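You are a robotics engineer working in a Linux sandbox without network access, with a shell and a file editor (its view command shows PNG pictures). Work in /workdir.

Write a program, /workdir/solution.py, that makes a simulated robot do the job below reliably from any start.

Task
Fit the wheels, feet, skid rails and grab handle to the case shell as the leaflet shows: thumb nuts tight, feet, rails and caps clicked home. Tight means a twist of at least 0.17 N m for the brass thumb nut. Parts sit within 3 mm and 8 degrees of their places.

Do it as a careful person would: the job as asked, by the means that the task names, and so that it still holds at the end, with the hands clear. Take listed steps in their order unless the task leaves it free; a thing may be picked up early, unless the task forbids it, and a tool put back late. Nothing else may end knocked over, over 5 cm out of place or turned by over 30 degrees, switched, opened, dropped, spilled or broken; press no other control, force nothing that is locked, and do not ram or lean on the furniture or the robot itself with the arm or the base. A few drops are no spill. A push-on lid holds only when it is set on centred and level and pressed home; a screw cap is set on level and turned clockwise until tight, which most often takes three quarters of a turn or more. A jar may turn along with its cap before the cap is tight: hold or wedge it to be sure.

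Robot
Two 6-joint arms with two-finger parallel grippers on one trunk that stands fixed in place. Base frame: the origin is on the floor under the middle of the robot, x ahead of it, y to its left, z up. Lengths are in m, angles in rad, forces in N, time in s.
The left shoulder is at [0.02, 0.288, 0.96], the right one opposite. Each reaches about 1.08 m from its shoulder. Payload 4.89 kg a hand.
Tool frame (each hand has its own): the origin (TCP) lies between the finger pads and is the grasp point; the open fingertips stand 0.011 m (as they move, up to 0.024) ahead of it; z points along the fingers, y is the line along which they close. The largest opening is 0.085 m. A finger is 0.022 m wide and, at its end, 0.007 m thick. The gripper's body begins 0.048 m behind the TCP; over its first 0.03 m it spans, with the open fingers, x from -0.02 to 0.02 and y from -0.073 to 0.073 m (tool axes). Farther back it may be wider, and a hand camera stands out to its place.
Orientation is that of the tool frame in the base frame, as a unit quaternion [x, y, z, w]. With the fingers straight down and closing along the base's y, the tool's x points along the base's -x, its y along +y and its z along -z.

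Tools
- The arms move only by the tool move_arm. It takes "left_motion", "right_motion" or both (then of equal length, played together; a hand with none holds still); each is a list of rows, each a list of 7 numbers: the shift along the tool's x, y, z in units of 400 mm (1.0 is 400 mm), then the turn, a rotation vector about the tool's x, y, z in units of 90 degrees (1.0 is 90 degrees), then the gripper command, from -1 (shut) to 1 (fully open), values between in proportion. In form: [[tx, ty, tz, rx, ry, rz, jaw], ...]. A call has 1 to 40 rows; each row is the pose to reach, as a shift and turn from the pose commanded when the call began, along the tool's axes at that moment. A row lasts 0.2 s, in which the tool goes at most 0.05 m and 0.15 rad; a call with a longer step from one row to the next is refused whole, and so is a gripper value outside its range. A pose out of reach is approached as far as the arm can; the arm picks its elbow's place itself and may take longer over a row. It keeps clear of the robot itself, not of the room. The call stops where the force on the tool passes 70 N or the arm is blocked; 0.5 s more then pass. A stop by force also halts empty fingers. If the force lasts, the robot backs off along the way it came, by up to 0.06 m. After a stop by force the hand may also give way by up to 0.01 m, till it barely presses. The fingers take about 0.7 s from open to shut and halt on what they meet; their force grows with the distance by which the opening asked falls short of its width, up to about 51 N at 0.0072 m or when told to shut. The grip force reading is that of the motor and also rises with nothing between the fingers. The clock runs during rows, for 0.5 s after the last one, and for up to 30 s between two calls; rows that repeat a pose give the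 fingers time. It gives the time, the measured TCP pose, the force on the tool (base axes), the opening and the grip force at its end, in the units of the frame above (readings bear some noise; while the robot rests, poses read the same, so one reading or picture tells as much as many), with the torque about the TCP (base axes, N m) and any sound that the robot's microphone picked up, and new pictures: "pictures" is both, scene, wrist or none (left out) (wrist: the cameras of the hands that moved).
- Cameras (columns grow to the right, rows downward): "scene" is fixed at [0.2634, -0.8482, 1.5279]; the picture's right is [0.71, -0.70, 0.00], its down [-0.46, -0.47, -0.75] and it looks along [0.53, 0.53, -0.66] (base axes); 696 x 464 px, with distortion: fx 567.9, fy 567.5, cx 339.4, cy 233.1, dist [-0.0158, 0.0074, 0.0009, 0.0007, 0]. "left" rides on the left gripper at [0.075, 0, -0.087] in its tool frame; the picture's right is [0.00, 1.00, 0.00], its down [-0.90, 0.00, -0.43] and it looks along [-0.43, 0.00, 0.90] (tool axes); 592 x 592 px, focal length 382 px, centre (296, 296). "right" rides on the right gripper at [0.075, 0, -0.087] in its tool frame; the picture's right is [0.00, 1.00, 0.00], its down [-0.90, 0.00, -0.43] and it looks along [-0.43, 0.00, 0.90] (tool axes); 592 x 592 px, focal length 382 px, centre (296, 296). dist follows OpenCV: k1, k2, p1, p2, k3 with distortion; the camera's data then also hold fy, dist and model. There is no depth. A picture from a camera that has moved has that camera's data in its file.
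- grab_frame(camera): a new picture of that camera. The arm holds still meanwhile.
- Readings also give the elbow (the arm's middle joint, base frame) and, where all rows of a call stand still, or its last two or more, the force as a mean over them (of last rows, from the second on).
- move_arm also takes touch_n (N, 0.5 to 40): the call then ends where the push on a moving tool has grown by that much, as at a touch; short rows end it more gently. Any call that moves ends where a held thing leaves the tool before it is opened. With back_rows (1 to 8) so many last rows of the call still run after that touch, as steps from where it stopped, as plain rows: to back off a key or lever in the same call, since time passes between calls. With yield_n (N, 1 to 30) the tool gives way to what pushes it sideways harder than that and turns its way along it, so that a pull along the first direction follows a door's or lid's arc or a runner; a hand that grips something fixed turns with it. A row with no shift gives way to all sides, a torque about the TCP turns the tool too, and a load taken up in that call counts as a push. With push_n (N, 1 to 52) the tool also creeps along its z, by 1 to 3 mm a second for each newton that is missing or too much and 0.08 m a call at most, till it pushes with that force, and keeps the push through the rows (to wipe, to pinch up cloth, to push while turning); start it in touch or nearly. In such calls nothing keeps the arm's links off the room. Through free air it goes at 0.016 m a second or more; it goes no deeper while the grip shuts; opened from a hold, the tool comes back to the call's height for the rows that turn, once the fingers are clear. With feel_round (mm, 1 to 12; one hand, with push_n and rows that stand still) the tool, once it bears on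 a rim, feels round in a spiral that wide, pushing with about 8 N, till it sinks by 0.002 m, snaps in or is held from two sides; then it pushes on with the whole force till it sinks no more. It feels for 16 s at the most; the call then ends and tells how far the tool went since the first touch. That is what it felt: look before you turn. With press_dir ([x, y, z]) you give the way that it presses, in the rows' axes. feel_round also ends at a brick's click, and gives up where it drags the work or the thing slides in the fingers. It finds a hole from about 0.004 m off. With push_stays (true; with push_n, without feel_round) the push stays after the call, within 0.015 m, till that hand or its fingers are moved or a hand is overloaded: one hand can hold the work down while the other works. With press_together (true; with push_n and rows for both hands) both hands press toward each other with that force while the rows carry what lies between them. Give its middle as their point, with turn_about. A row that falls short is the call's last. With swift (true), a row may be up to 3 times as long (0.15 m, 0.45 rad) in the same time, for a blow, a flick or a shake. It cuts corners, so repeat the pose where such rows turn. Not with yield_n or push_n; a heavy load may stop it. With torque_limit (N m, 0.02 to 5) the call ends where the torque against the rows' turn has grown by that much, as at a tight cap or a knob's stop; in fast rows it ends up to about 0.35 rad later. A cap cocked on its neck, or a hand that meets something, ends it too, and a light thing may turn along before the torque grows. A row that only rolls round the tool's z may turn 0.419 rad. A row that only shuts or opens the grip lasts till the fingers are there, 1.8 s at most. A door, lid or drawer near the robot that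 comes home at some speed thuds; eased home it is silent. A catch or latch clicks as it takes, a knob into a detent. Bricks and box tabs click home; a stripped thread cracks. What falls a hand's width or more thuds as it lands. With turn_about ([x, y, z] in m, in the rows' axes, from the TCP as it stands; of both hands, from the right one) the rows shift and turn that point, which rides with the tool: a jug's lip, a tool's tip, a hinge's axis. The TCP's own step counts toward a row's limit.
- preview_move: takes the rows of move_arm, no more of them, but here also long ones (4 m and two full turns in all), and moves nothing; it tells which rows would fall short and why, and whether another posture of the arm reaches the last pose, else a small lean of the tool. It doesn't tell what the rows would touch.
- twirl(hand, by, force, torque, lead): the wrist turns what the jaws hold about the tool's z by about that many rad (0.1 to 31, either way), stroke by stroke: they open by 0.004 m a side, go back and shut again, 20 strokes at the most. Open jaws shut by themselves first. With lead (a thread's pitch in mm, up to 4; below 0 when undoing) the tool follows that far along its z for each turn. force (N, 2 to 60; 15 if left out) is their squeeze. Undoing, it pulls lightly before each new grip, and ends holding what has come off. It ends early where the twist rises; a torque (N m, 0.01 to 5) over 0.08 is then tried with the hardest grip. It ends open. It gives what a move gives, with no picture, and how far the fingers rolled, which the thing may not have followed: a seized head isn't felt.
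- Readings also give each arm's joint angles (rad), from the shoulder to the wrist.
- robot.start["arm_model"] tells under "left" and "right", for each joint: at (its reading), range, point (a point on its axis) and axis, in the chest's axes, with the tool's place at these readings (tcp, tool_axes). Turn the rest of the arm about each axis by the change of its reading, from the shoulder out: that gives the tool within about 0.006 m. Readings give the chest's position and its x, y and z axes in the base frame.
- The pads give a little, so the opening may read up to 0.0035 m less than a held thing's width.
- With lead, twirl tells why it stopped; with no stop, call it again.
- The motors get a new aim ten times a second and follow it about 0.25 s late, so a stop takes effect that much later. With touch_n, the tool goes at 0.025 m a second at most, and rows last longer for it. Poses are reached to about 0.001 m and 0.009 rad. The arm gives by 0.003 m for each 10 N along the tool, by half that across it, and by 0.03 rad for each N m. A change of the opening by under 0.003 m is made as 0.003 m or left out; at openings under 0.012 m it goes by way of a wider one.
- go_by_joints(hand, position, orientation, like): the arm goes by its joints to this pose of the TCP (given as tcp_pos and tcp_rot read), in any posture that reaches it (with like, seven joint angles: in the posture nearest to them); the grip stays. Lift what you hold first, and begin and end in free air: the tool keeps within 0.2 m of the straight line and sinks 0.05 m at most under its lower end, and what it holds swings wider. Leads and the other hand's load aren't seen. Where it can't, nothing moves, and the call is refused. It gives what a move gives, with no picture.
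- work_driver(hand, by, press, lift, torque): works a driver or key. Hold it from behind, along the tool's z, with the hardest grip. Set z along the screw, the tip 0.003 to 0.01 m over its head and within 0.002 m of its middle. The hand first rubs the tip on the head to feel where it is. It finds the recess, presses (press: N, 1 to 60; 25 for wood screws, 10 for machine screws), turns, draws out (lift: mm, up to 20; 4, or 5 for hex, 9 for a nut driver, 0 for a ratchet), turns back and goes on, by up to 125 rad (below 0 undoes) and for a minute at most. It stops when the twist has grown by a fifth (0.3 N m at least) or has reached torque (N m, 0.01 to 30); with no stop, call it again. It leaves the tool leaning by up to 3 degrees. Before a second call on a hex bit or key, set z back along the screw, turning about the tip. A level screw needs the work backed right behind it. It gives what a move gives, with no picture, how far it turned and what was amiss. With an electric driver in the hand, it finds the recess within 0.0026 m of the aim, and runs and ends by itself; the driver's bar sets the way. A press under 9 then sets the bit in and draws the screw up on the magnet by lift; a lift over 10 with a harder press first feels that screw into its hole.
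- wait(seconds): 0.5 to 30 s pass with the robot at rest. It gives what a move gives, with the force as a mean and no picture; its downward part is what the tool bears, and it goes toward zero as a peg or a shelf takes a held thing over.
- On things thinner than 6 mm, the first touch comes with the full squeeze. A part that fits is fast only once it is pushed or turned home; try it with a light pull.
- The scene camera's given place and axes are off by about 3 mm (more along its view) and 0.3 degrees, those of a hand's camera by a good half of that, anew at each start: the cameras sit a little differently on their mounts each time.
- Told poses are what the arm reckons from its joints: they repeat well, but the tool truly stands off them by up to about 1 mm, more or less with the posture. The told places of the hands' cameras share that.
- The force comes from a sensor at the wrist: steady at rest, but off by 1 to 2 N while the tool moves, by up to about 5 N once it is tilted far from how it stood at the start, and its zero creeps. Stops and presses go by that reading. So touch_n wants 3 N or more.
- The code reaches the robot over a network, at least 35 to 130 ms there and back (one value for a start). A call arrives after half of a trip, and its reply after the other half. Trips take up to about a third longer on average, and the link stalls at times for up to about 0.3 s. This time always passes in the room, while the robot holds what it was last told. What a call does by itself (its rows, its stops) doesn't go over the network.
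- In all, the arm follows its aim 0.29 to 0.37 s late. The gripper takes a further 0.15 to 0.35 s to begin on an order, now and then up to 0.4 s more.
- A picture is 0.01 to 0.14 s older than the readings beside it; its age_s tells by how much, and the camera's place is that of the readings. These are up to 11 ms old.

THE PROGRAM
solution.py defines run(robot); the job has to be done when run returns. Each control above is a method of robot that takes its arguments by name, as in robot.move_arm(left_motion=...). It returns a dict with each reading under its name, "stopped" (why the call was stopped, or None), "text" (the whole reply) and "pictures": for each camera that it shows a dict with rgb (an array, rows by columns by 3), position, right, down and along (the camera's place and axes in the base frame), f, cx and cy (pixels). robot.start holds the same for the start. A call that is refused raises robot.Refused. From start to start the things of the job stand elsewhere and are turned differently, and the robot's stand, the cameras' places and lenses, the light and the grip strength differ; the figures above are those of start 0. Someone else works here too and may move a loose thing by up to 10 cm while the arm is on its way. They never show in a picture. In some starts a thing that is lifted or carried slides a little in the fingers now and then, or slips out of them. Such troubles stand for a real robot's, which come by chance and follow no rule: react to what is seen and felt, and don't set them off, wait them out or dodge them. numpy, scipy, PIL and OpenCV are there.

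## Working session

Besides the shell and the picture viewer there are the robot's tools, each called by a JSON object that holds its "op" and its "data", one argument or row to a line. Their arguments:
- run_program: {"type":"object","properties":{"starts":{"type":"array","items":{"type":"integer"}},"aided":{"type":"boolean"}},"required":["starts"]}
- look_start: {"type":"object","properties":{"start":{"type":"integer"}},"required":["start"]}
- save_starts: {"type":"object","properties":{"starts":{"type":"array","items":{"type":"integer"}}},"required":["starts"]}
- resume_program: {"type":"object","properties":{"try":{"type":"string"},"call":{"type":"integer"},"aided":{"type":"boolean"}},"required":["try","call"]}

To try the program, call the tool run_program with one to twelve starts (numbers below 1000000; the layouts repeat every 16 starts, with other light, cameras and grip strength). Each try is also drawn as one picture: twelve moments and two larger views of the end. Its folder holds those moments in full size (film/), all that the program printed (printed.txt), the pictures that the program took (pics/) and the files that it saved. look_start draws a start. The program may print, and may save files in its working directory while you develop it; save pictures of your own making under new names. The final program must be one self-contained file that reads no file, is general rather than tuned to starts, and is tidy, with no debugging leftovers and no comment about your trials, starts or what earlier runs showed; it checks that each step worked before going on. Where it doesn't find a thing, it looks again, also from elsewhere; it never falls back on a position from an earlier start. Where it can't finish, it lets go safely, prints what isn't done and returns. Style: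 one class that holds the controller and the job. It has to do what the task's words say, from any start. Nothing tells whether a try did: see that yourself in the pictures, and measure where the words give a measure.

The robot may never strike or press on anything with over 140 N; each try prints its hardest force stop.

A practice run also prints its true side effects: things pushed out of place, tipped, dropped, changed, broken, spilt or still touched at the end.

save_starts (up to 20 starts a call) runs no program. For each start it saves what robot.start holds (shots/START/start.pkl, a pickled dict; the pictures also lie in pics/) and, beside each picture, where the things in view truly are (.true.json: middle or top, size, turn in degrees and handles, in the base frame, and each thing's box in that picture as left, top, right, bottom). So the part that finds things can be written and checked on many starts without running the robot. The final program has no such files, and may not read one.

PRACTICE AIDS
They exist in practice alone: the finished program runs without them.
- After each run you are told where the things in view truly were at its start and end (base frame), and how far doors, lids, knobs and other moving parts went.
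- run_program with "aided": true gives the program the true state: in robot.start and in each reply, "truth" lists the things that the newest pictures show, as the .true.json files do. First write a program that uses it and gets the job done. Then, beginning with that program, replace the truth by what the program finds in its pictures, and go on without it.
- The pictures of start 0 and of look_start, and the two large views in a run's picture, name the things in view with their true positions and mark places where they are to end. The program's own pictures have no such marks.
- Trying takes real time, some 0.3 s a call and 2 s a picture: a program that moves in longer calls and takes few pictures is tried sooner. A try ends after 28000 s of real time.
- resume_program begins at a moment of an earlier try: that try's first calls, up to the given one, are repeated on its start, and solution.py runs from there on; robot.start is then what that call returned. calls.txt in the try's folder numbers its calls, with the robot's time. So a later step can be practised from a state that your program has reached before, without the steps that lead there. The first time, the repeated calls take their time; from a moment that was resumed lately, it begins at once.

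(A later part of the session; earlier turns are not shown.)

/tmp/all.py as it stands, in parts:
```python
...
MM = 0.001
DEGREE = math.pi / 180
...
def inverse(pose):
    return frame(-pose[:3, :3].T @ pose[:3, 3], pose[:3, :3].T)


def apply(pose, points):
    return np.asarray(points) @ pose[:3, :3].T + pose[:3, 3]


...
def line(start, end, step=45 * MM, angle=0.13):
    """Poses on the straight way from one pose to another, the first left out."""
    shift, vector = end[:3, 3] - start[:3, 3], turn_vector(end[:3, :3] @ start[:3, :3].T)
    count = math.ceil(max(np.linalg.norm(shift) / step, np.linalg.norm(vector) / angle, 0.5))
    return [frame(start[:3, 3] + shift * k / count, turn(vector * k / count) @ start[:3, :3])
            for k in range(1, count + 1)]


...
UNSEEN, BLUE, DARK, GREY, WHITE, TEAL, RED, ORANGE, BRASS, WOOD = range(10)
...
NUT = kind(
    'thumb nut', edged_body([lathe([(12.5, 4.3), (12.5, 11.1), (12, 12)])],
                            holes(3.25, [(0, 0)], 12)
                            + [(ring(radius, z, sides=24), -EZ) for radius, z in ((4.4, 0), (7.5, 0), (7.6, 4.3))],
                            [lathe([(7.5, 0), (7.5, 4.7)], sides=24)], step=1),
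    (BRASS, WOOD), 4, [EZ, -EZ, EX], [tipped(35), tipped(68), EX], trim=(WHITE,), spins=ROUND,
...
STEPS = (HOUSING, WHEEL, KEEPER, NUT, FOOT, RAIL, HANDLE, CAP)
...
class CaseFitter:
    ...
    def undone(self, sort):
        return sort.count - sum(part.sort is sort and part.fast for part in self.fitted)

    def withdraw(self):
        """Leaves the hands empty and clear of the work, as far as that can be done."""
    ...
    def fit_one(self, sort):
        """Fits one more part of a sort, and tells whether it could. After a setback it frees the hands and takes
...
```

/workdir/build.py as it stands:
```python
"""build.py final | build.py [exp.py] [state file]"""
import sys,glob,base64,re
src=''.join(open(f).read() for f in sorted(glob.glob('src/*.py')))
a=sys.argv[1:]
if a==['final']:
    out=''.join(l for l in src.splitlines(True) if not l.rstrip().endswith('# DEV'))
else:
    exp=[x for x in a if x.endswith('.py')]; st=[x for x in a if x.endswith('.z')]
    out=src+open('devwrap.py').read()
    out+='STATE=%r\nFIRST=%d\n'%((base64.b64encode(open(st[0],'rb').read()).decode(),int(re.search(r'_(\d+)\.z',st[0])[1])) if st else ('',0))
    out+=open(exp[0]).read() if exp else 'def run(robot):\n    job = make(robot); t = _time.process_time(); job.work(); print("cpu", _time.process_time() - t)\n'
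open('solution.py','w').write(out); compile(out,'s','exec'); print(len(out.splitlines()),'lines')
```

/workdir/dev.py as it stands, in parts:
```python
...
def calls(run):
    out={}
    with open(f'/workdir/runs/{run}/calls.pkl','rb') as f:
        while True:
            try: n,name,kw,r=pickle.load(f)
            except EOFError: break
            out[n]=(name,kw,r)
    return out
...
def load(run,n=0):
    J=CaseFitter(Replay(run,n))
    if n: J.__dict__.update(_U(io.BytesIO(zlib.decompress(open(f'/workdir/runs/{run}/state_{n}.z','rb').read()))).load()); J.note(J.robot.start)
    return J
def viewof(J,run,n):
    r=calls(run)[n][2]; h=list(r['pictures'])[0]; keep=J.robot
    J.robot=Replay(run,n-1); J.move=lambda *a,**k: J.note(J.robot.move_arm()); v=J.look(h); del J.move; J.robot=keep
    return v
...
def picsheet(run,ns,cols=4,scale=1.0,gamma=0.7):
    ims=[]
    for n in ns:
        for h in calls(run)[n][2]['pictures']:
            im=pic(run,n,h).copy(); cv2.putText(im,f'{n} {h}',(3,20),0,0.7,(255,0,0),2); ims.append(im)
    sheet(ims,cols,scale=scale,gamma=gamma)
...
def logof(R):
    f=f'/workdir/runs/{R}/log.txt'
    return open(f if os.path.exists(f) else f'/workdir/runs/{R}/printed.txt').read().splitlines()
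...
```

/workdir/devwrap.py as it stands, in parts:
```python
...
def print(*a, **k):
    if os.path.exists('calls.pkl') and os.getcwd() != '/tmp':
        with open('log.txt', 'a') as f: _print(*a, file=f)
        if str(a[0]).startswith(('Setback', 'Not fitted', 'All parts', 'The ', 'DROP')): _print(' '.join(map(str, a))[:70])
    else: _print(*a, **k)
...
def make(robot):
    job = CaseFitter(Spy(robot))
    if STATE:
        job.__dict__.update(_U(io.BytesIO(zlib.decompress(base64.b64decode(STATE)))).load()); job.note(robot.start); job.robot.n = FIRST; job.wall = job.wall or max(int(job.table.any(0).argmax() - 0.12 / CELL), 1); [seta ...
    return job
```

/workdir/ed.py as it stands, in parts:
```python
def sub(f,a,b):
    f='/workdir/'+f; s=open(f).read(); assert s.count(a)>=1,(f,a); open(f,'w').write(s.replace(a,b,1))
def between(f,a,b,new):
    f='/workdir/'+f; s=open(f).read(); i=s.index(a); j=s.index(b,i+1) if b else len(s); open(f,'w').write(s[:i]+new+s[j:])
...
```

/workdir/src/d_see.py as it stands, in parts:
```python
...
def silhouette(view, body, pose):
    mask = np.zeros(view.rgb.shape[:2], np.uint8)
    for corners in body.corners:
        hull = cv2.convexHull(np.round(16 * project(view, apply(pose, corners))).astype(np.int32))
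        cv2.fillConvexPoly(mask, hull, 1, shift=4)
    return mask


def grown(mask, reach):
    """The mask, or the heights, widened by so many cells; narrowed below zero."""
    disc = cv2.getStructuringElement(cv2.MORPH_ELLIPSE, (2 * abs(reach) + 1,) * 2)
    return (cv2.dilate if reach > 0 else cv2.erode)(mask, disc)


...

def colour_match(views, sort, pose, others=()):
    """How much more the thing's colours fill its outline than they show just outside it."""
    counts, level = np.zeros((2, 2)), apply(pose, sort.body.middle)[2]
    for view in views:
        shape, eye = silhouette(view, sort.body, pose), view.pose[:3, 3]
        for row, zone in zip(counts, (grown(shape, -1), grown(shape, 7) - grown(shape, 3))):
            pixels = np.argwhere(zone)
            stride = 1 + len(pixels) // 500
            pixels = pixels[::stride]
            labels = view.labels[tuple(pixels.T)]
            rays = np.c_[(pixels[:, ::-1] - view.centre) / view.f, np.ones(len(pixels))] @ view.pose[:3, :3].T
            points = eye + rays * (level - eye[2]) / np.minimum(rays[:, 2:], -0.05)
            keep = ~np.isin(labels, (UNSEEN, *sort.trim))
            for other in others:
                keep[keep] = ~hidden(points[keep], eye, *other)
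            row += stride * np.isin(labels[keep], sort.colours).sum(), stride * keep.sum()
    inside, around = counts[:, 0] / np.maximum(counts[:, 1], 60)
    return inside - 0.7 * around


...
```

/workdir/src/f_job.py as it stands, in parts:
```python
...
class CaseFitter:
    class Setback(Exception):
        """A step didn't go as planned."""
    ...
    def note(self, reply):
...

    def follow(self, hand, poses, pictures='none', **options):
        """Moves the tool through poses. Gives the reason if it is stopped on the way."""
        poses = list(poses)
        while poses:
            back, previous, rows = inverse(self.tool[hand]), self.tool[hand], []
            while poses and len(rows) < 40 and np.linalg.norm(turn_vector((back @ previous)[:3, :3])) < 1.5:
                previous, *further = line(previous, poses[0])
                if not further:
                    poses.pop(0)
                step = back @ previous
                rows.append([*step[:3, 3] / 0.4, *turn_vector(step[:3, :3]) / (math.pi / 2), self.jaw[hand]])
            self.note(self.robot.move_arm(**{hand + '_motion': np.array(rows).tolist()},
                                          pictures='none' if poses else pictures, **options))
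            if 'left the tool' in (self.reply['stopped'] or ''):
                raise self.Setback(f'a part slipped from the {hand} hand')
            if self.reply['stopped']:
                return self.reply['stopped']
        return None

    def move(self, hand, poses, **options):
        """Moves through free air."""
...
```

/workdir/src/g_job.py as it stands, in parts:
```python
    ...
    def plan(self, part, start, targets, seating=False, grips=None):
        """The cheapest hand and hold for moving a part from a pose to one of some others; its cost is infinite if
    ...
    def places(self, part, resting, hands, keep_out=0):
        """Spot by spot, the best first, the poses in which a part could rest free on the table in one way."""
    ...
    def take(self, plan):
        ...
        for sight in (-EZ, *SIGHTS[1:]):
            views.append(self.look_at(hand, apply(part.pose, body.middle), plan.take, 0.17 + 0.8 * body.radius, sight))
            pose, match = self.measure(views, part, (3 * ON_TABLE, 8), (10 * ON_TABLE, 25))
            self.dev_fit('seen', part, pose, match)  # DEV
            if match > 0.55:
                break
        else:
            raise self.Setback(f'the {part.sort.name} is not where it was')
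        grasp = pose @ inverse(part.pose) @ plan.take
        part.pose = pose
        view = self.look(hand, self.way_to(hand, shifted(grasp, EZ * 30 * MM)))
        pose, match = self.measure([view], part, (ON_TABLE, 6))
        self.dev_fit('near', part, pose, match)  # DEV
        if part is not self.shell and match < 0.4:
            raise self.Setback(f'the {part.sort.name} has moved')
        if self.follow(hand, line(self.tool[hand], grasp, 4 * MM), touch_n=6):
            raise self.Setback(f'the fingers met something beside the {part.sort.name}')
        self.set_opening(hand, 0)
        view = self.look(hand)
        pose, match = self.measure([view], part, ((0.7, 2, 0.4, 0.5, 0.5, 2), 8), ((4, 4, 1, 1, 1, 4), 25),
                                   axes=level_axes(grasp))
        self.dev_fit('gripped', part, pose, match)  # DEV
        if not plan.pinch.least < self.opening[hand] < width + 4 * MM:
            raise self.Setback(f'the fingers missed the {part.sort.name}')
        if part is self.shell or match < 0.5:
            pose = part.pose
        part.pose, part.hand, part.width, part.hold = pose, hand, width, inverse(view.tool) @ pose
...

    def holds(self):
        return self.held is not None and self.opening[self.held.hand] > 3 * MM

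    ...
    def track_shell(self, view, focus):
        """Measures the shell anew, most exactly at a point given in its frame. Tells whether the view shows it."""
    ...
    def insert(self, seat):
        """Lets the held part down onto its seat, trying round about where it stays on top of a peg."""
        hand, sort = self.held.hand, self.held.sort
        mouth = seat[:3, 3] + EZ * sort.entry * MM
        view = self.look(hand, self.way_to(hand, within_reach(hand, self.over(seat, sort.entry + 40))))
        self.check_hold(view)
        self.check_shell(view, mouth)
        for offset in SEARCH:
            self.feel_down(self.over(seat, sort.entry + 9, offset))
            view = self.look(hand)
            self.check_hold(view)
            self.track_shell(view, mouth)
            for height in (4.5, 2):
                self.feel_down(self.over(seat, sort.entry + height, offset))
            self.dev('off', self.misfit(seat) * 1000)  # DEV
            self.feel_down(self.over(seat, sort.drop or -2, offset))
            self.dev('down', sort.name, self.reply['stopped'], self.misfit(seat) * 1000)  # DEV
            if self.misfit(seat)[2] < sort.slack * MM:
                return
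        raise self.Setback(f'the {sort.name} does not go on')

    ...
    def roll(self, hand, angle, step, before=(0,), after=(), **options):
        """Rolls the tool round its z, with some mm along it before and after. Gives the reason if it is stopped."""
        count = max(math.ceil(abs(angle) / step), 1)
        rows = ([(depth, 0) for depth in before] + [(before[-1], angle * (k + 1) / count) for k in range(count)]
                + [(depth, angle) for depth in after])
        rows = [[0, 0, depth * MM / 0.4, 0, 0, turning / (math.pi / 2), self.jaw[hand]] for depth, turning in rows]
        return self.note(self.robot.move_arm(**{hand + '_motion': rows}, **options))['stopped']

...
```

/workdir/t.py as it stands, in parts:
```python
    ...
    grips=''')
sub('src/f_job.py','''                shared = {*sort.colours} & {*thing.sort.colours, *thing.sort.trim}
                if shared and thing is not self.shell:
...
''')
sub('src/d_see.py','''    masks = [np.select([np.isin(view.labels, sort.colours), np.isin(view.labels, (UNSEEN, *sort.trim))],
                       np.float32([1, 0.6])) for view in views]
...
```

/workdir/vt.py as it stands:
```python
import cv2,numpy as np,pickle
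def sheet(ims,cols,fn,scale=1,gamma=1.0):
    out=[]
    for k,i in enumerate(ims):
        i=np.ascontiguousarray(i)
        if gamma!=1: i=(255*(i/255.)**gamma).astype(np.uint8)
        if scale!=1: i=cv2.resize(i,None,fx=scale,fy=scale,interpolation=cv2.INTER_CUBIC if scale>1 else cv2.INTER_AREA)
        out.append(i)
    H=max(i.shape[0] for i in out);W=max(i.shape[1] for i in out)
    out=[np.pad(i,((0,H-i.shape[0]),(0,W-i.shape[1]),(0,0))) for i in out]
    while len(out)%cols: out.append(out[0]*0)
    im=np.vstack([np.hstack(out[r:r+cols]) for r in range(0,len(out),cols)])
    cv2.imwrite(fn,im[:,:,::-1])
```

View /workdir/v/a.png

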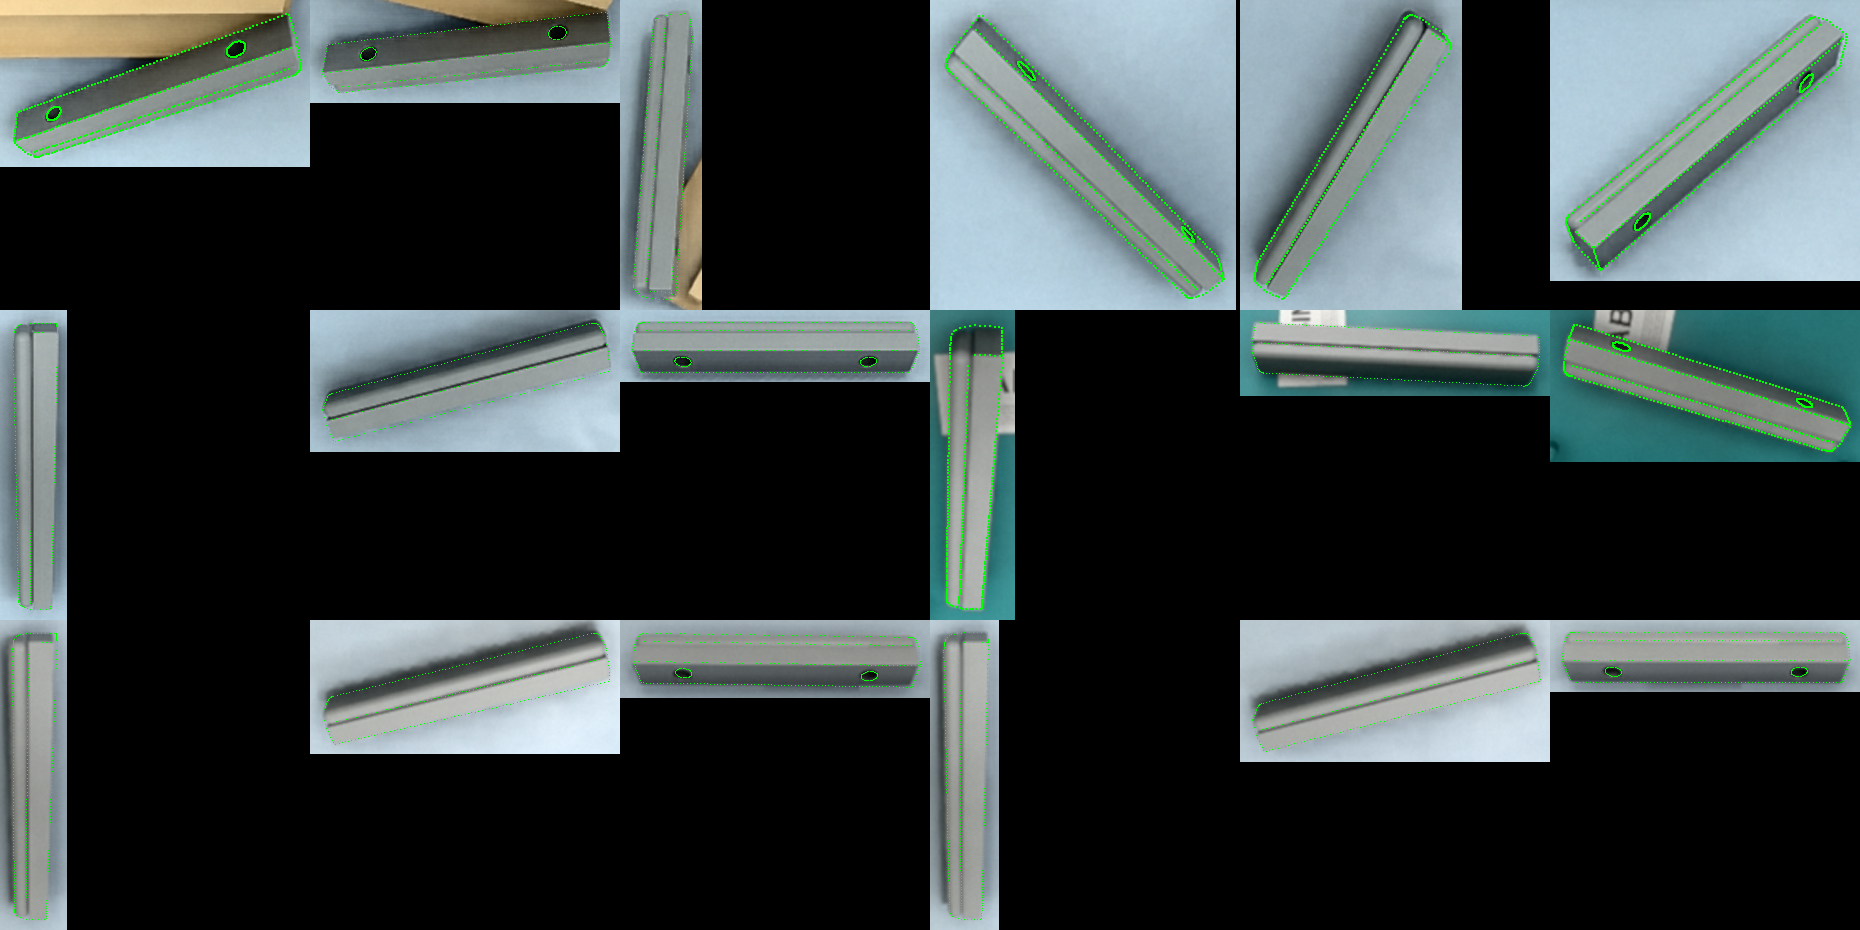

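```bash
cd /workdir && grep -B14 -A6 "not in the fingers" runs/024_start48/log.txt | cut -c1-210; echo; grep -B7 -A5 "met something" runs/024_start55/log.txt | cut -c1-260; echo; cat runs/024_start*/log.txt | grep "] near" | sed -E 's/.*near ([a-z ]+) e([0-9.-]+) c([0-9.-]+).*/\1 \2 \3/' | awk '{m=($(NF-1)+$NF)/2; k=$1; if(m<0.62) print k,$(NF-1),$NF; n[k]++} END{for(k in n) print k,n[k]}' | tr '\n' ';'
```

```text
[192 601s] fitted thumb nut e0.75 c0.99 [ 1.23 -0.45  0.19] [-0.1   0.22 -0.03] 
[192 601s] ===== thumb nut
[192 601s] plan thumb nut right 0.001 lean 0.0
[195 611s] seen thumb nut e0.78 c0.96 [0.21 0.4  0.  ] [-0.   -0.    0.11] 
[196 614s] near thumb nut e0.89 c1.00 [ 0.12 -0.06 -0.  ] [0.   0.   0.01] 
[198 618s] gripped thumb nut e0.89 c0.99 [-0.33 -1.03 -0.21] [ 0.05  0.2  -0.11] open 24.9
[199 623s] in hand thumb nut e0.81 c0.98 [ 0.58 -0.12 -5.53] [-1.22 -5.43  0.02] open 24.3
[199 623s] shell shell e0.73 c0.99 [ 0.28 -1.03  0.  ] [-0.    0.   -0.23] 
[201 627s] in hand thumb nut e0.80 c0.98 [ 0.04 -0.15 -0.06] [-0.06 -0.17 -0.01] open 24.3
[201 627s] shell shell e0.93 c1.00 [-0.05 -0.16  0.  ] [0.   0.   0.35] 
[203 630s] off [-0.55  0.32  9.57]
[204 631s] down thumb nut stopped in row 4 TOUCH [-0.34  0.28  5.46]
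  [205] move_arm: stopped in row 8 (right hand): the held thing left the tool; the commanded pose is now the measured one
[206 636s] stroke 0.594 4.464 None [-0.7, -0.4, 2.2] [0.12, 0.06, 0.01] 0.0
Setback: the thumb nut is not in the fingers
[219 688s] shell fits [(np.float64(0.92), array([-6.3,  1.8])), (np.float64(0.92), array([-6.3,  1.8])), (np.float64(0.28), array([ 84.3, 105.6])), (np.float64(0.21), array([  20.8, -134.9]))]
[219 688s] missing []
    shell        0.92 up  1.00 [ 746.6 -143.7  785.5] -106.7
    housing      0.91 up  1.00 [ 734.3 -281.5  799.3] 73.3
    housing      0.93 up  1.00 [812.3 -22.  799.3] -106.7
    wheel        0.83 up  0.00 [ 734.3 -281.5  813.5] 163.3

[392 1167s] in hand foot e0.65 c0.92 [0.5  0.01 0.34] [0.35 0.34 0.08] open 28.3
[394 1171s] set down foot [ 0.72 -0.25  0.76] [ 1.    0.   -0.06] -1.5 4.248
[399 1188s] identify foot [ 0.74 -0.27  0.75] => 0.77/0.79 [ 0.86 -0.5  -0.06] | 0.45/0.34[ 0.   0.7 -0.7] 0.37/0.32[-0.7 -0.7  0.2]
[399 1188s] identified foot e0.77 c0.79 [0. 0. 0.] [0. 0. 0.] 
[399 1188s] plan foot right 3.267 lean 43.262
[400 1203s] seen foot e0.80 c0.76 [-0.61  0.24 -0.  ] [-0.   -0.   -0.09] 
[401 1207s] near foot e0.56 c0.77 [-0.49  0.42  0.  ] [0.   0.   0.23] 
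Setback: the fingers met something beside the foot
[415 1268s] shell fits [(np.float64(0.9), array([ 0.9, -0. ])), (np.float64(0.9), array([ 0.9, -0. ])), (np.float64(0.28), array([-46.6, 122.6])), (np.float64(0.34), array([ 423.7, -149. ])), (np.float64(0.24), array([ -16.6, -142.1]))]
[415 1268s] missing [('handle', 1)]
[419 1287s] identify handle [ 0.75 -0.35  0.75] => 0.76/0.78 [ 0. -0.  1.] | 0.40/0.40[ 0. -0. -1.] 0.40/0.40[ 0. -0. -1.]
[419 1287s] identified handle e0.76 c0.78 [0. 0. 0.] [0. 0. 0.] 
    shell        0.90 up  1.00 [744.5 -11.2 785.5] 95.4

foot 0.16 -0.10;cap 17;wheel 16;rail 31;foot 21;thumb 65;shell 11;handle 4;keeper 16;housing 17;
```

```bash
cd /workdir && grep -n "    handle" runs/024_start55/log.txt; sed -n '/^\[345 /,/^\[402 /p' runs/024_start55/log.txt | grep -v "press\|^    " | cut -c1-200 | tail -32; echo; cat runs/024_start*/log.txt runs/022*/log.txt 2>/dev/null| grep "in hand" | python3 -c "
import sys,re
for l in sys.stdin:
    v=[list(map(float,x.split())) for x in re.findall(r'\[([-0-9. ]+)\]',l)]
    if len(v)>=2 and (max(map(abs,v[0]))>2.2 or max(map(abs,v[1]))>2): print(l.strip()[:120])
"
```

```text
11:    handle       0.83 up  1.00 [ 648.4 -332.2  756.7] 103.2
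306:    handle       0.76 up  1.00 [ 744.7 -349.9  757.4] 105.1
[513 1549s] fitted handle e0.63 c0.93 [0.2  0.3  0.44] [ 0.06 -0.72 -0.34] 
[513 1549s] ===== handle
[513 1549s] plan cap right 0.416 lean 0.0
[515 1558s] seen cap e0.86 c1.00 [-0.2  -0.02  0.  ] [-0. -0. -0.] 
[516 1561s] near cap e0.79 c1.00 [ 0.09 -0.27  0.  ] [ 0. -0.  0.] 
[518 1566s] gripped cap e0.82 c1.00 [ 0.1  -0.64  0.32] [ 0.19  0.43 -0.  ] open 18.0
[520 1575s] in hand cap e0.83 c0.95 [-0.01 -0.57 -0.34] [-0.02 -0.2  -0.  ] open 18.0
[520 1575s] shell shell e0.93 c0.99 [ 0.02 -0.4  -0.  ] [-0.   -0.    0.01] 
[522 1579s] in hand cap e0.83 c0.91 [-0.1  -0.18  0.13] [ 0.2  -0.06 -0.  ] open 18.0
[522 1579s] shell shell e0.94 c0.99 [-0.    0.03  0.  ] [ 0.   -0.    0.08] 
[524 1582s] off [-0.22  0.15 12.22]
[525 1584s] down cap stopped in row 5 TOUCH [0.21 0.11 2.92]
[528 1589s] shell shell e0.94 c0.99 [0.13 0.15 0.  ] [ 0.   -0.   -0.07] 
[528 1589s] fitted cap e0.87 c1.00 [0.01 0.51 2.33] [ 0.84 -0.78  0.04] 
  [534] move_arm: heard: snap
[535 1601s] ===== cap
[535 1601s] plan cap right 0.644 lean 10.0
[538 1612s] seen cap e0.83 c0.98 [-1.88  0.94  0.  ] [ 0.   -0.   -0.03] 
[539 1614s] near cap e0.80 c1.00 [-0.1  -0.07  0.  ] [ 0. -0.  0.] 
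[541 1619s] gripped cap e0.74 c0.96 [ 0.16 -0.48  0.41] [ 0.05 -0.35 -0.  ] open 18.0
[542 1624s] in hand cap e0.83 c0.99 [-0.38 -0.32  0.44] [ 0.15 -0.01  0.01] open 18.0
[542 1624s] shell shell e0.88 c0.99 [-0.55 -0.59 -0.  ] [ 0.   -0.   -0.09] 
[544 1628s] in hand cap e0.83 c0.98 [ 0.32 -0.2   0.13] [-0.16 -0.09  0.  ] open 18.0
[544 1628s] shell shell e0.96 c1.00 [ 0.37 -0.22  0.  ] [ 0.   -0.   -0.02] 
[546 1631s] off [-0.15  0.28 12.97]
[547 1633s] down cap stopped in row 5 TOUCH [-0.18  0.06  3.18]
[550 1637s] shell shell e0.94 c0.99 [ 0.06  0.2  -0.  ] [ 0.   -0.    0.03] 
[550 1637s] fitted cap e0.87 c1.00 [ 0.07 -0.01  2.86] [0.04 0.14 0.  ] 
  [558] move_arm: heard: snap
[559 1650s] ===== cap
All parts are fitted.
cpu 109.018732714

[199 623s] in hand thumb nut e0.81 c0.98 [ 0.58 -0.12 -5.53] [-1.22 -5.43  0.02] open 24.3
[318 1019s] in hand thumb nut e0.90 c0.95 [-0.19 -0.2  -2.24] [-0.17 -0.32  0.01] open 24.9
[503 1521s] in hand cap e0.62 c1.00 [-0.8  -1.41  2.61] [ 0.96 -0.4  -0.  ] open 17.7
[1110 2708s] in hand rail e0.82 c0.95 [ 0.06 -0.35 -2.24] [-0.22 -2.81  0.06] open 16.0
[1168 2857s] in hand rail e0.89 c0.97 [ 2.24  0.17 -0.03] [0.06 0.2  0.  ] open 16.0
[1276 3073s] in hand rail e0.87 c0.95 [ 2.22 -0.13 -0.25] [0.08 0.2  0.02] open 16.0
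[2197 5039s] in hand rail e0.90 c0.98 [ 0.13 -0.01 -0.72] [0.04 2.26 0.16] open 16.0
[348 1131s] in hand thumb nut e0.56 c0.98 [-1.65  0.44  0.88] [1.41 6.07 0.01] open 23.6
[354 1063s] in hand foot e0.84 c0.95 [ 0.07  2.35 -0.66] [-0.16 -0.34  0.04] open 28.1
[406 1178s] in hand rail e0.83 c0.96 [ 3.61 -0.53 -0.22] [ 0.24  1.98 -0.11] open 16.0
[56 240s] in hand housing e0.91 c0.93 [ 0.25  1.57 -2.32] [-0.04 -0.73  0.22] open 40.1
[320 1044s] in hand thumb nut e0.79 c0.95 [1.66 0.25 0.44] [-2.03 -2.02 -0.02] open 24.0
```

```bash
cd /workdir && sed -n 255,284p runs/024_start55/log.txt | cut -c1-200; python - <<'E'
from dev import *
R='024_start55'
ns=[n for n in range(354,404) if calls(R)[n][2]['pictures']]
print(ns)
picsheet(R,ns[-15:],cols=5,scale=0.62)
E
```

```text
[372 1125s] off [-0.09  0.56 16.48]
[373 1127s] down foot stopped in row 7 TOUCH [0.44 0.13 2.01]
[376 1132s] shell shell e0.89 c0.99 [-0.11  0.38  0.  ] [-0.    0.    0.02] 
[376 1132s] fitted foot e0.80 c0.87 [0.2  0.04 1.64] [-0.01 -0.03 -0.03] 
[378 1140s]    press [-0.3 -0.3 -0.4] [ 0.05 -0.    1.41] False
[379 1141s]    press [-1.2 -0.7  4.3] [0.05 0.1  1.31] False
[380 1142s]    press [-1.7 -0.7  8.1] [0.15 0.1  1.21] False
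[381 1143s]    press [-2.3 -0.9 11.6] [0.35 0.3  1.21] False
[382 1144s]    press [-3.  -0.1 16.7] [ 0.35 -0.    1.11] False
[383 1145s]    press [-1.3 -1.4 19.8] [ 0.05 -0.2   1.01] False
[384 1146s]    press [-2.4 -1.1 25.2] [ 0.15 -0.1   1.01] False
[385 1147s]    press [-2.7 -1.  28.8] [ 0.25 -0.1   0.91] False
  [386] move_arm: heard: snap
[386 1148s]    press [-5.1 -1.6 32.9] [-0.35 -0.4  -0.09] True
[387 1150s] pressed foot True -0.089
[387 1150s] ===== foot
[387 1150s] shift foot right 0.019 from [ 1.   -0.   -0.06] to [ 1.    0.   -0.06] tilt 3.262
[388 1155s] seen foot e0.91 c0.97 [-0.09  0.54  0.  ] [0.   0.   0.17] 
[389 1158s] near foot e0.72 c0.96 [-0.01 -0.09  0.  ] [-0.   -0.   -0.04] 
[391 1162s] gripped foot e0.65 c0.95 [-0.   -0.65  0.64] [ 0.03 -0.35  0.71] open 28.3
[392 1167s] in hand foot e0.65 c0.92 [0.5  0.01 0.34] [0.35 0.34 0.08] open 28.3
[394 1171s] set down foot [ 0.72 -0.25  0.76] [ 1.    0.   -0.06] -1.5 4.248
[399 1188s] identify foot [ 0.74 -0.27  0.75] => 0.77/0.79 [ 0.86 -0.5  -0.06] | 0.45/0.34[ 0.   0.7 -0.7] 0.37/0.32[-0.7 -0.7  0.2]
[399 1188s] identified foot e0.77 c0.79 [0. 0. 0.] [0. 0. 0.] 
[399 1188s] plan foot right 3.267 lean 43.262
[400 1203s] seen foot e0.80 c0.76 [-0.61  0.24 -0.  ] [-0.   -0.   -0.09] 
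[401 1207s] near foot e0.56 c0.77 [-0.49  0.42  0.  ] [0.   0.   0.23] 
Setback: the fingers met something beside the foot
[415 1268s] shell fits [(np.float64(0.9), array([ 0.9, -0. ])), (np.float64(0.9), array([ 0.9, -0. ])), (np.float64(0.28), array([-46.6, 122.6])), (np.float64(0.34), array([ 423.7, -149. ])), (np.floa
[415 1268s] missing [('handle', 1)]
[355, 360, 361, 362, 363, 364, 366, 368, 370, 376, 388, 389, 391, 392, 397, 398, 399, 400, 401]
```

View /workdir/v/a.png

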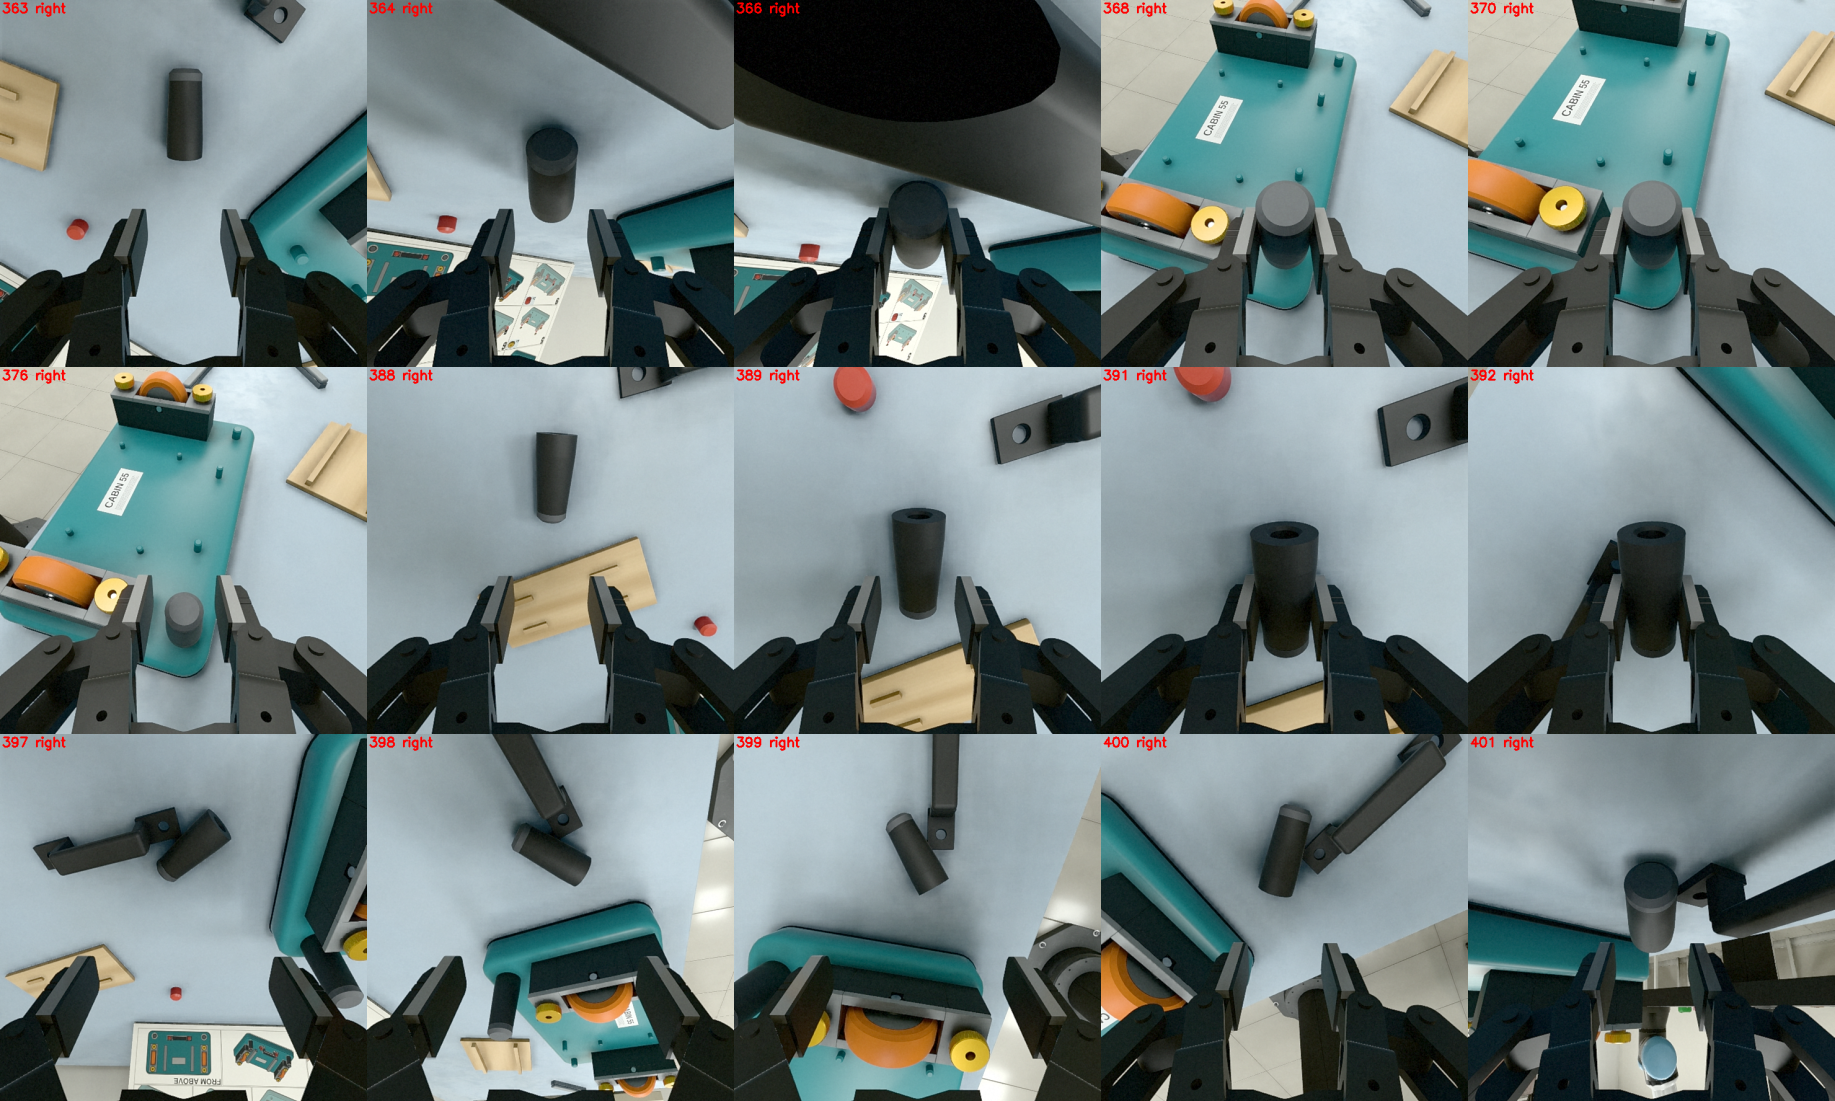

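```bash
cd /workdir && grep -h "left the tool" runs/024_start*/log.txt | cut -c1-60 | wc -l; grep -h "slipped" runs/024_start*/log.txt | wc -l; python - <<'E'
from ed import *
sub('src/f_job.py','''    def follow(self, hand''','''    def play(self, hand, rows, **options):
        """Plays rows of one hand's motion. Gives the reason if it is stopped on the way."""
        reason = self.note(self.robot.move_arm(**{hand + '_motion': np.array(rows).tolist()}, **options))['stopped']
        if reason and 'left the tool' in reason:
            raise self.Setback(f'a part slipped from the {hand} hand')
        return reason

    def follow(self, hand''')
between('src/f_job.py',"            self.note(self.robot.move_arm(**{hand + '_motion': np.array(rows).tolist()},\n","        return None\n\n    def move",'''            reason = self.play(hand, rows, pictures='none' if poses else pictures, **options)
            if reason:
                return reason
''')
sub('src/g_job.py',"return self.note(self.robot.move_arm(**{hand + '_motion': rows}, **options))['stopped']","return self.play(hand, rows, **options)")
sub('src/d_see.py','def colour_match(','''def shows_bare_table(view, body, pose):
    """Whether the view shows the table where a body should be."""
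    if apply(inverse(view.pose) @ pose, body.vertices)[:, 2].min() < 0.1:
        return False
    labels = view.labels[grown(silhouette(view, body, pose), -2) > 0]
    return len(labels) > 60 and np.mean(labels == BLUE) > 0.6


def colour_match(''')
sub('src/g_job.py','''        grasp = pose @ inverse(part.pose) @ plan.take
''','''        self.check_neighbours(views[0], part)
        grasp = pose @ inverse(part.pose) @ plan.take
''')
sub('src/g_job.py','''        if self.follow(hand, line(self.tool[hand], grasp, 4 * MM), touch_n=6):
''','''        self.follow(hand, line(self.tool[hand], grasp, 4 * MM), touch_n=6)
        self.dev('down to grasp', self.reply['stopped'], (self.tool[hand] - grasp)[2, 3] * 1000)  # DEV
        if self.reply['stopped'] and (self.tool[hand] - grasp)[2, 3] > 1.5 * MM:
''')
sub('src/g_job.py','''    def holds(self):''','''    def check_neighbours(self, view, part):
        """Calls for a new survey, once for each, where other loose parts are no longer in their places."""
        for other in self.loose:
            if other is not part and not hasattr(other, 'doubted') and shows_bare_table(view, other.sort.body, other.pose):
                other.doubted = True
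                raise self.Setback(f'a {other.sort.name} has moved')

    def holds(self):''')
sub('src/g_job.py','''            self.track_shell(view, mouth)
''','''            if sort is NUT and self.held.hold[2, 2] > -math.cos(3 * DEGREE):
                raise self.Setback('the thumb nut has tilted in the fingers')
            self.track_shell(view, mouth)
''')
E
cat > t8.py <<'E'
from dev import *
for s in range(48,56):
    R=f'024_start{s}'; L=logof(R); out=[];cnt=0;top=[]
    for f in sorted(glob.glob(f'/workdir/runs/{R}/state_*.z'),key=lambda f:int(f.split('_')[-1][:-2]))[:26]:
        n=int(f.split('_')[-1][:-2]); m=[k for k in sorted(calls(R)) if k>n and calls(R)[k][2]['pictures']][:1]
        if not m: continue
        J=load(R,n); v=viewof(J,R,m[0])
        for o in J.loose:
            if apply(inverse(v.pose)@o.pose,o.sort.body.vertices)[:,2].min()>0.1:
                l=v.labels[grown(silhouette(v,o.sort.body,o.pose),-2)>0]
                if len(l)>60:
                    cnt+=1
                    if np.mean(l==BLUE)>0.25: top.append((m[0],o.sort.name,len(l),round(float(np.mean(l==BLUE)),2)))
    print(s,cnt,top)
E
python t8.py
```

```text
14
13
48 60 []
49 84 [(77, 'handle', 247, 0.3)]
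50 38 []
51 56 [(27, 'rail', 2054, 0.41)]
52 141 [(95, 'rail', 1463, 0.33)]
53 119 [(50, 'rail', 1936, 0.41)]
54 58 [(20, 'rail', 497, 0.33)]
55 54 [(30, 'rail', 573, 0.88), (224, 'handle', 5058, 1.0)]
```

```bash
cd /workdir && cat > x7.py <<'E'
def run(robot):
    J = make(robot); J.used_spots = []
    sort = next(s for s in STEPS if J.undone(s))
    J.loose = [p for p in J.loose if p.sort is not sort]; J.in_doubt = True
    print('The result', J.fit_one(sort))
    J.withdraw()
E
python build.py x7.py runs/024_start52/state_365.z
```

```text
1988 lines
```

{"op": "resume_program", "data": {
  "try": "024_start52",
  "call": 365
}}

```text
start 52: the program ran to its end; ended at 1562 s after 90 calls; force stops 0; side effects: none; picture: runs/025_start52/film.png
truly, at the start (base frame, m): teal case shell middle [0.85, -0.046, 0.785], turned -84.0 degrees; black wheel housing middle [0.674, -0.049, 0.759], turned 0.0 degrees; orange case wheel middle [0.943, -0.309, 0.78], turned -174.0 degrees; grey axle keeper middle [0.91, 0.285, 0.759], turned -90.0 degrees; black wheel housing middle [1.002, 0.37, 0.759], turned 86.0 degrees; orange case wheel middle [0.952, -0.398, 0.78], turned -174.0 degrees; grey axle keeper middle [0.91, 0.195, 0.759], turned -90.0 degrees; black grab handle middle [0.743, -0.544, 0.757], turned 58.0 degrees; black case foot middle [0.834, -0.479, 0.754], turned -115.0 degrees; grey skid rail middle [0.739, 0.312, 0.748], turned -69.0 degrees; red handle cap middle [1.002, -0.233, 0.747], turned -98.0 degrees; black case foot middle [1.04, -0.416, 0.754], turned 85.0 degrees; grey skid rail middle [0.776, 0.421, 0.748], turned -98.0 degrees; red handle cap middle [0.691, -0.353, 0.747], turned -83.0 degrees; brass thumb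 nut middle [0.703, -0.149, 0.746], turned -174.0 degrees; brass thumb nut middle [0.75, -0.406, 0.746], turned 106.0 degrees
truly, at the end (base frame, m): teal case shell middle [0.741, -0.064, 0.785], turned -81.0 degrees; black wheel housing middle [0.748, 0.073, 0.799], turned 99.0 degrees; orange case wheel middle [0.789, -0.194, 0.814], turned -171.0 degrees; grey axle keeper middle [0.748, 0.073, 0.821], turned -81.0 degrees; black wheel housing middle [0.789, -0.193, 0.799], turned 99.0 degrees; orange case wheel middle [0.748, 0.074, 0.814], turned -171.0 degrees; grey axle keeper middle [0.789, -0.193, 0.821], turned -82.0 degrees; black grab handle middle [0.743, -0.544, 0.757], turned 58.0 degrees; black case foot middle [0.834, -0.479, 0.754], turned -115.0 degrees; grey skid rail middle [0.739, 0.312, 0.748], turned -69.0 degrees; red handle cap middle [1.002, -0.233, 0.747], turned -98.0 degrees; black case foot middle [1.04, -0.416, 0.754], turned 85.0 degrees; grey skid rail middle [0.776, 0.421, 0.748], turned -98.0 degrees; red handle cap middle [0.824, -0.608, 0.747], turned -113.0 degrees; brass thumb nut middle [0.696, 0.065, 0.83], turned 162.0 degrees; brass thumb nut middle [0.737, -0.201, 0.83], turned 108.0 degrees
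The result True
```

```bash
cd /workdir; grep -v "^    \|stroke\|twist\|duel\|shell " runs/025_start52/log.txt | cut -c1-190; python - <<'E'
from dev import *
R='025_start52'
ns=[n for n in sorted(calls(R)) if calls(R)[n][0]!='start' and calls(R)[n][2]['pictures']]
picsheet(R,ns[13:28],cols=5,scale=0.62)
E
```

```text
[377 1300s] missing [('thumb nut', 1)]
[382 1326s] identify thumb nut [ 0.77 -0.31  0.75] => 0.78/0.77 [-0. -0. -1.] | 0.69/0.56[-0.2  0.  -1. ] 0.77/0.44[0. 0. 1.]
[382 1326s] identified thumb nut e0.78 c0.77 [0. 0. 0.] [0. 0. 0.] 
[382 1326s] ===== survey
[382 1326s] shift thumb nut right 4.907 from [-0.  0. -1.] to [-0.93 -0.    0.37] tilt 60.0
[383 1347s] seen thumb nut e0.55 c0.97 [-0.6  0.2 -0. ] [0.   0.   0.04] 
[384 1352s] near thumb nut e0.60 c1.00 [ 0.01  0.11 -0.  ] [-0.    0.    0.02] 
[385 1355s] down to grasp None -0.023
[386 1357s] gripped thumb nut e0.64 c0.98 [ 0.7   0.54 -0.36] [-1.29 -0.45  0.  ] open 24.8
[388 1365s] in hand thumb nut e0.82 c0.94 [ 1.09 -1.5  -0.11] [-0.52 -0.06  0.07] open 24.8
[390 1369s] set down thumb nut [ 0.78 -0.33  0.75] [-0.93 -0.    0.37] 4.593 4.565
[395 1386s] identify thumb nut [ 0.78 -0.32  0.75] => 0.82/0.83 [-0.  0.  1.] | 0.67/0.65[ 0.  0. -1.] 0.67/0.65[-0. -0. -1.]
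[395 1386s] identified thumb nut e0.82 c0.83 [0. 0. 0.] [0. 0. 0.] 
[395 1386s] plan thumb nut right 0.117 lean 0.0
[397 1404s] seen thumb nut e0.79 c0.96 [-0.37 -0.22  0.  ] [-0.   -0.    0.01] 
[398 1406s] near thumb nut e0.87 c1.00 [-0.39  0.04 -0.  ] [-0.    0.   -0.01] 
[399 1409s] down to grasp None 0.043
[400 1411s] gripped thumb nut e0.95 c1.00 [-0.06  0.23 -0.23] [-0.11 -0.02 -0.17] open 24.5
[401 1416s] in hand thumb nut e0.95 c0.92 [0.42 0.03 0.08] [-0.03 -0.15 -0.  ] open 24.5
[403 1420s] in hand thumb nut e0.92 c0.92 [-0.43  0.01  0.03] [ 0.03 -0.03 -0.  ] open 24.5
[405 1423s] off [-0.3   0.8  10.38]
[406 1424s] down thumb nut stopped in row 5 TOUCH [-0.09  0.35  5.68]
  [438] move_arm: stopped in row 9 (right hand): the torque grew by the amount asked; the commanded pose is now the measured one
[451 1548s] fitted thumb nut e0.84 c0.98 [ 1.13 -0.3  -0.07] [-0.39 -0.37  0.03] 
[451 1548s] ===== thumb nut
The result True
```

View /workdir/v/a.png

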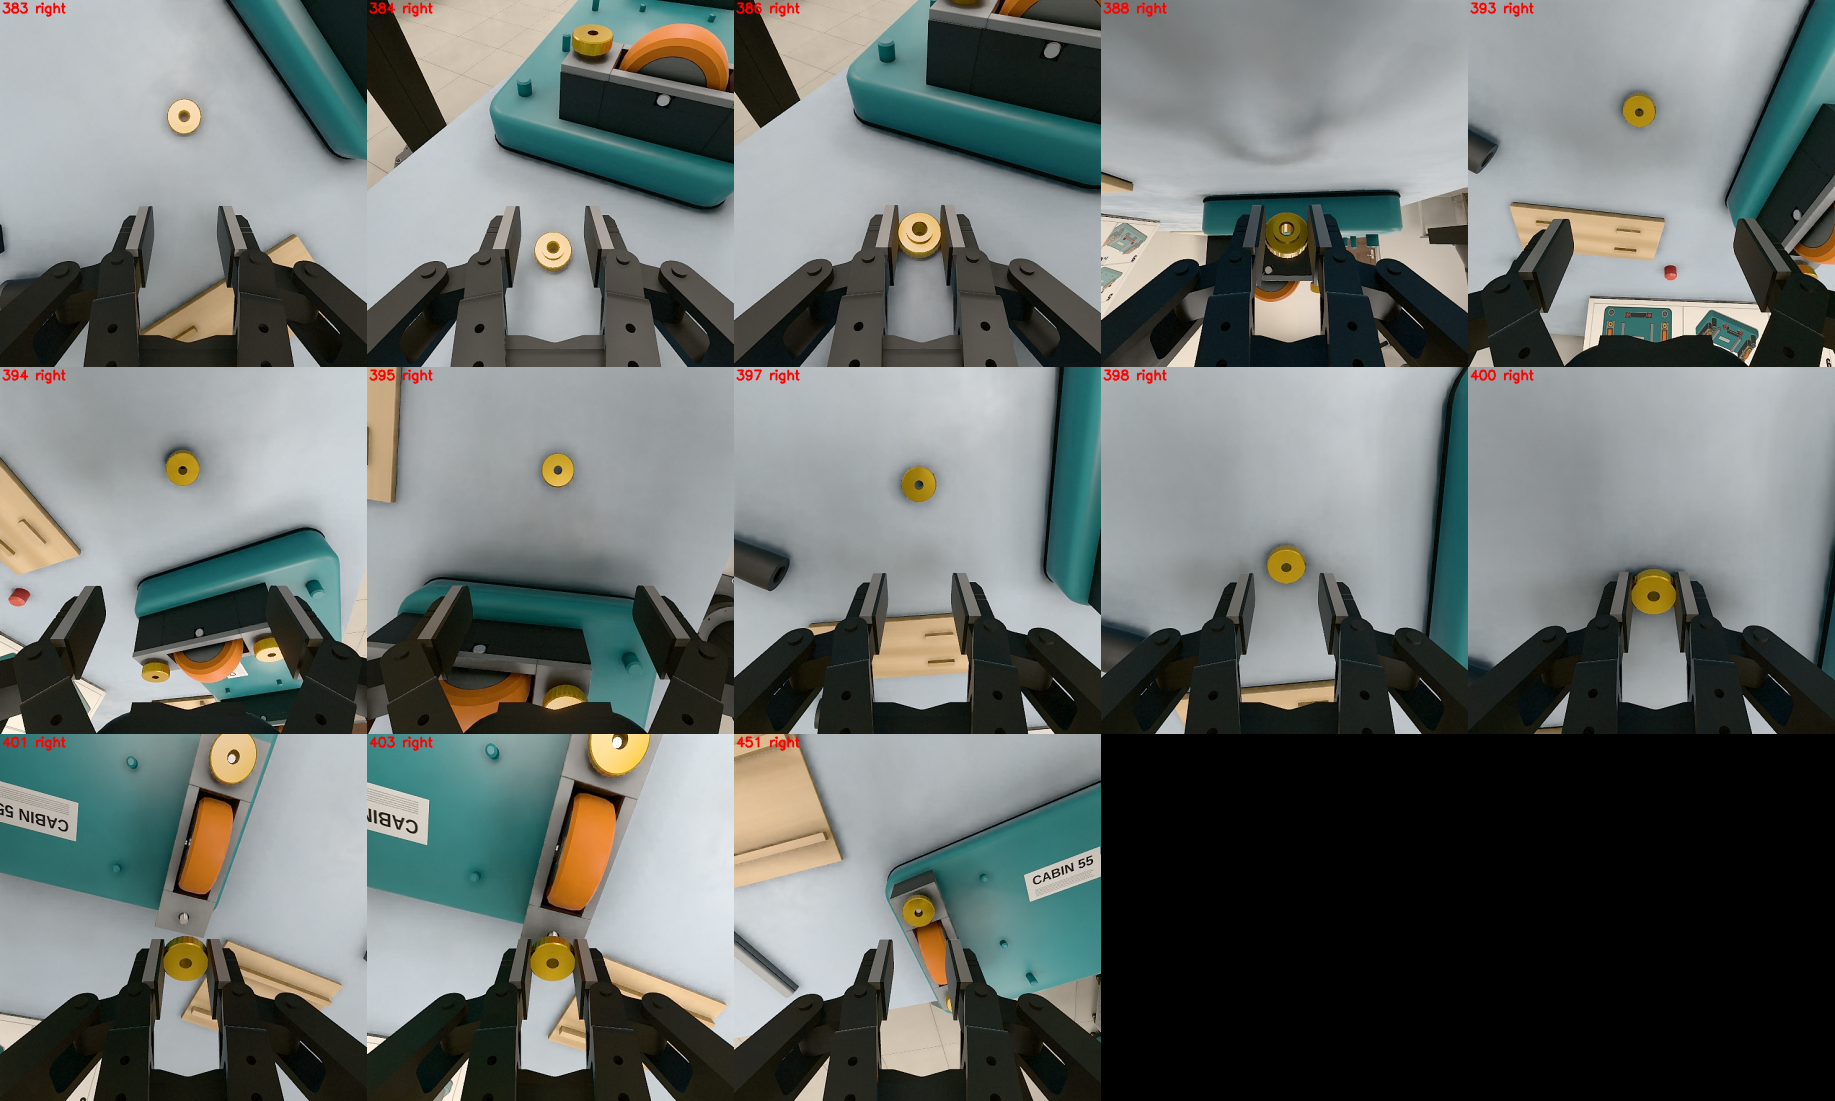

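```bash
cd /workdir && python build.py x7.py runs/024_start49/state_498.z
```

```text
1988 lines
```

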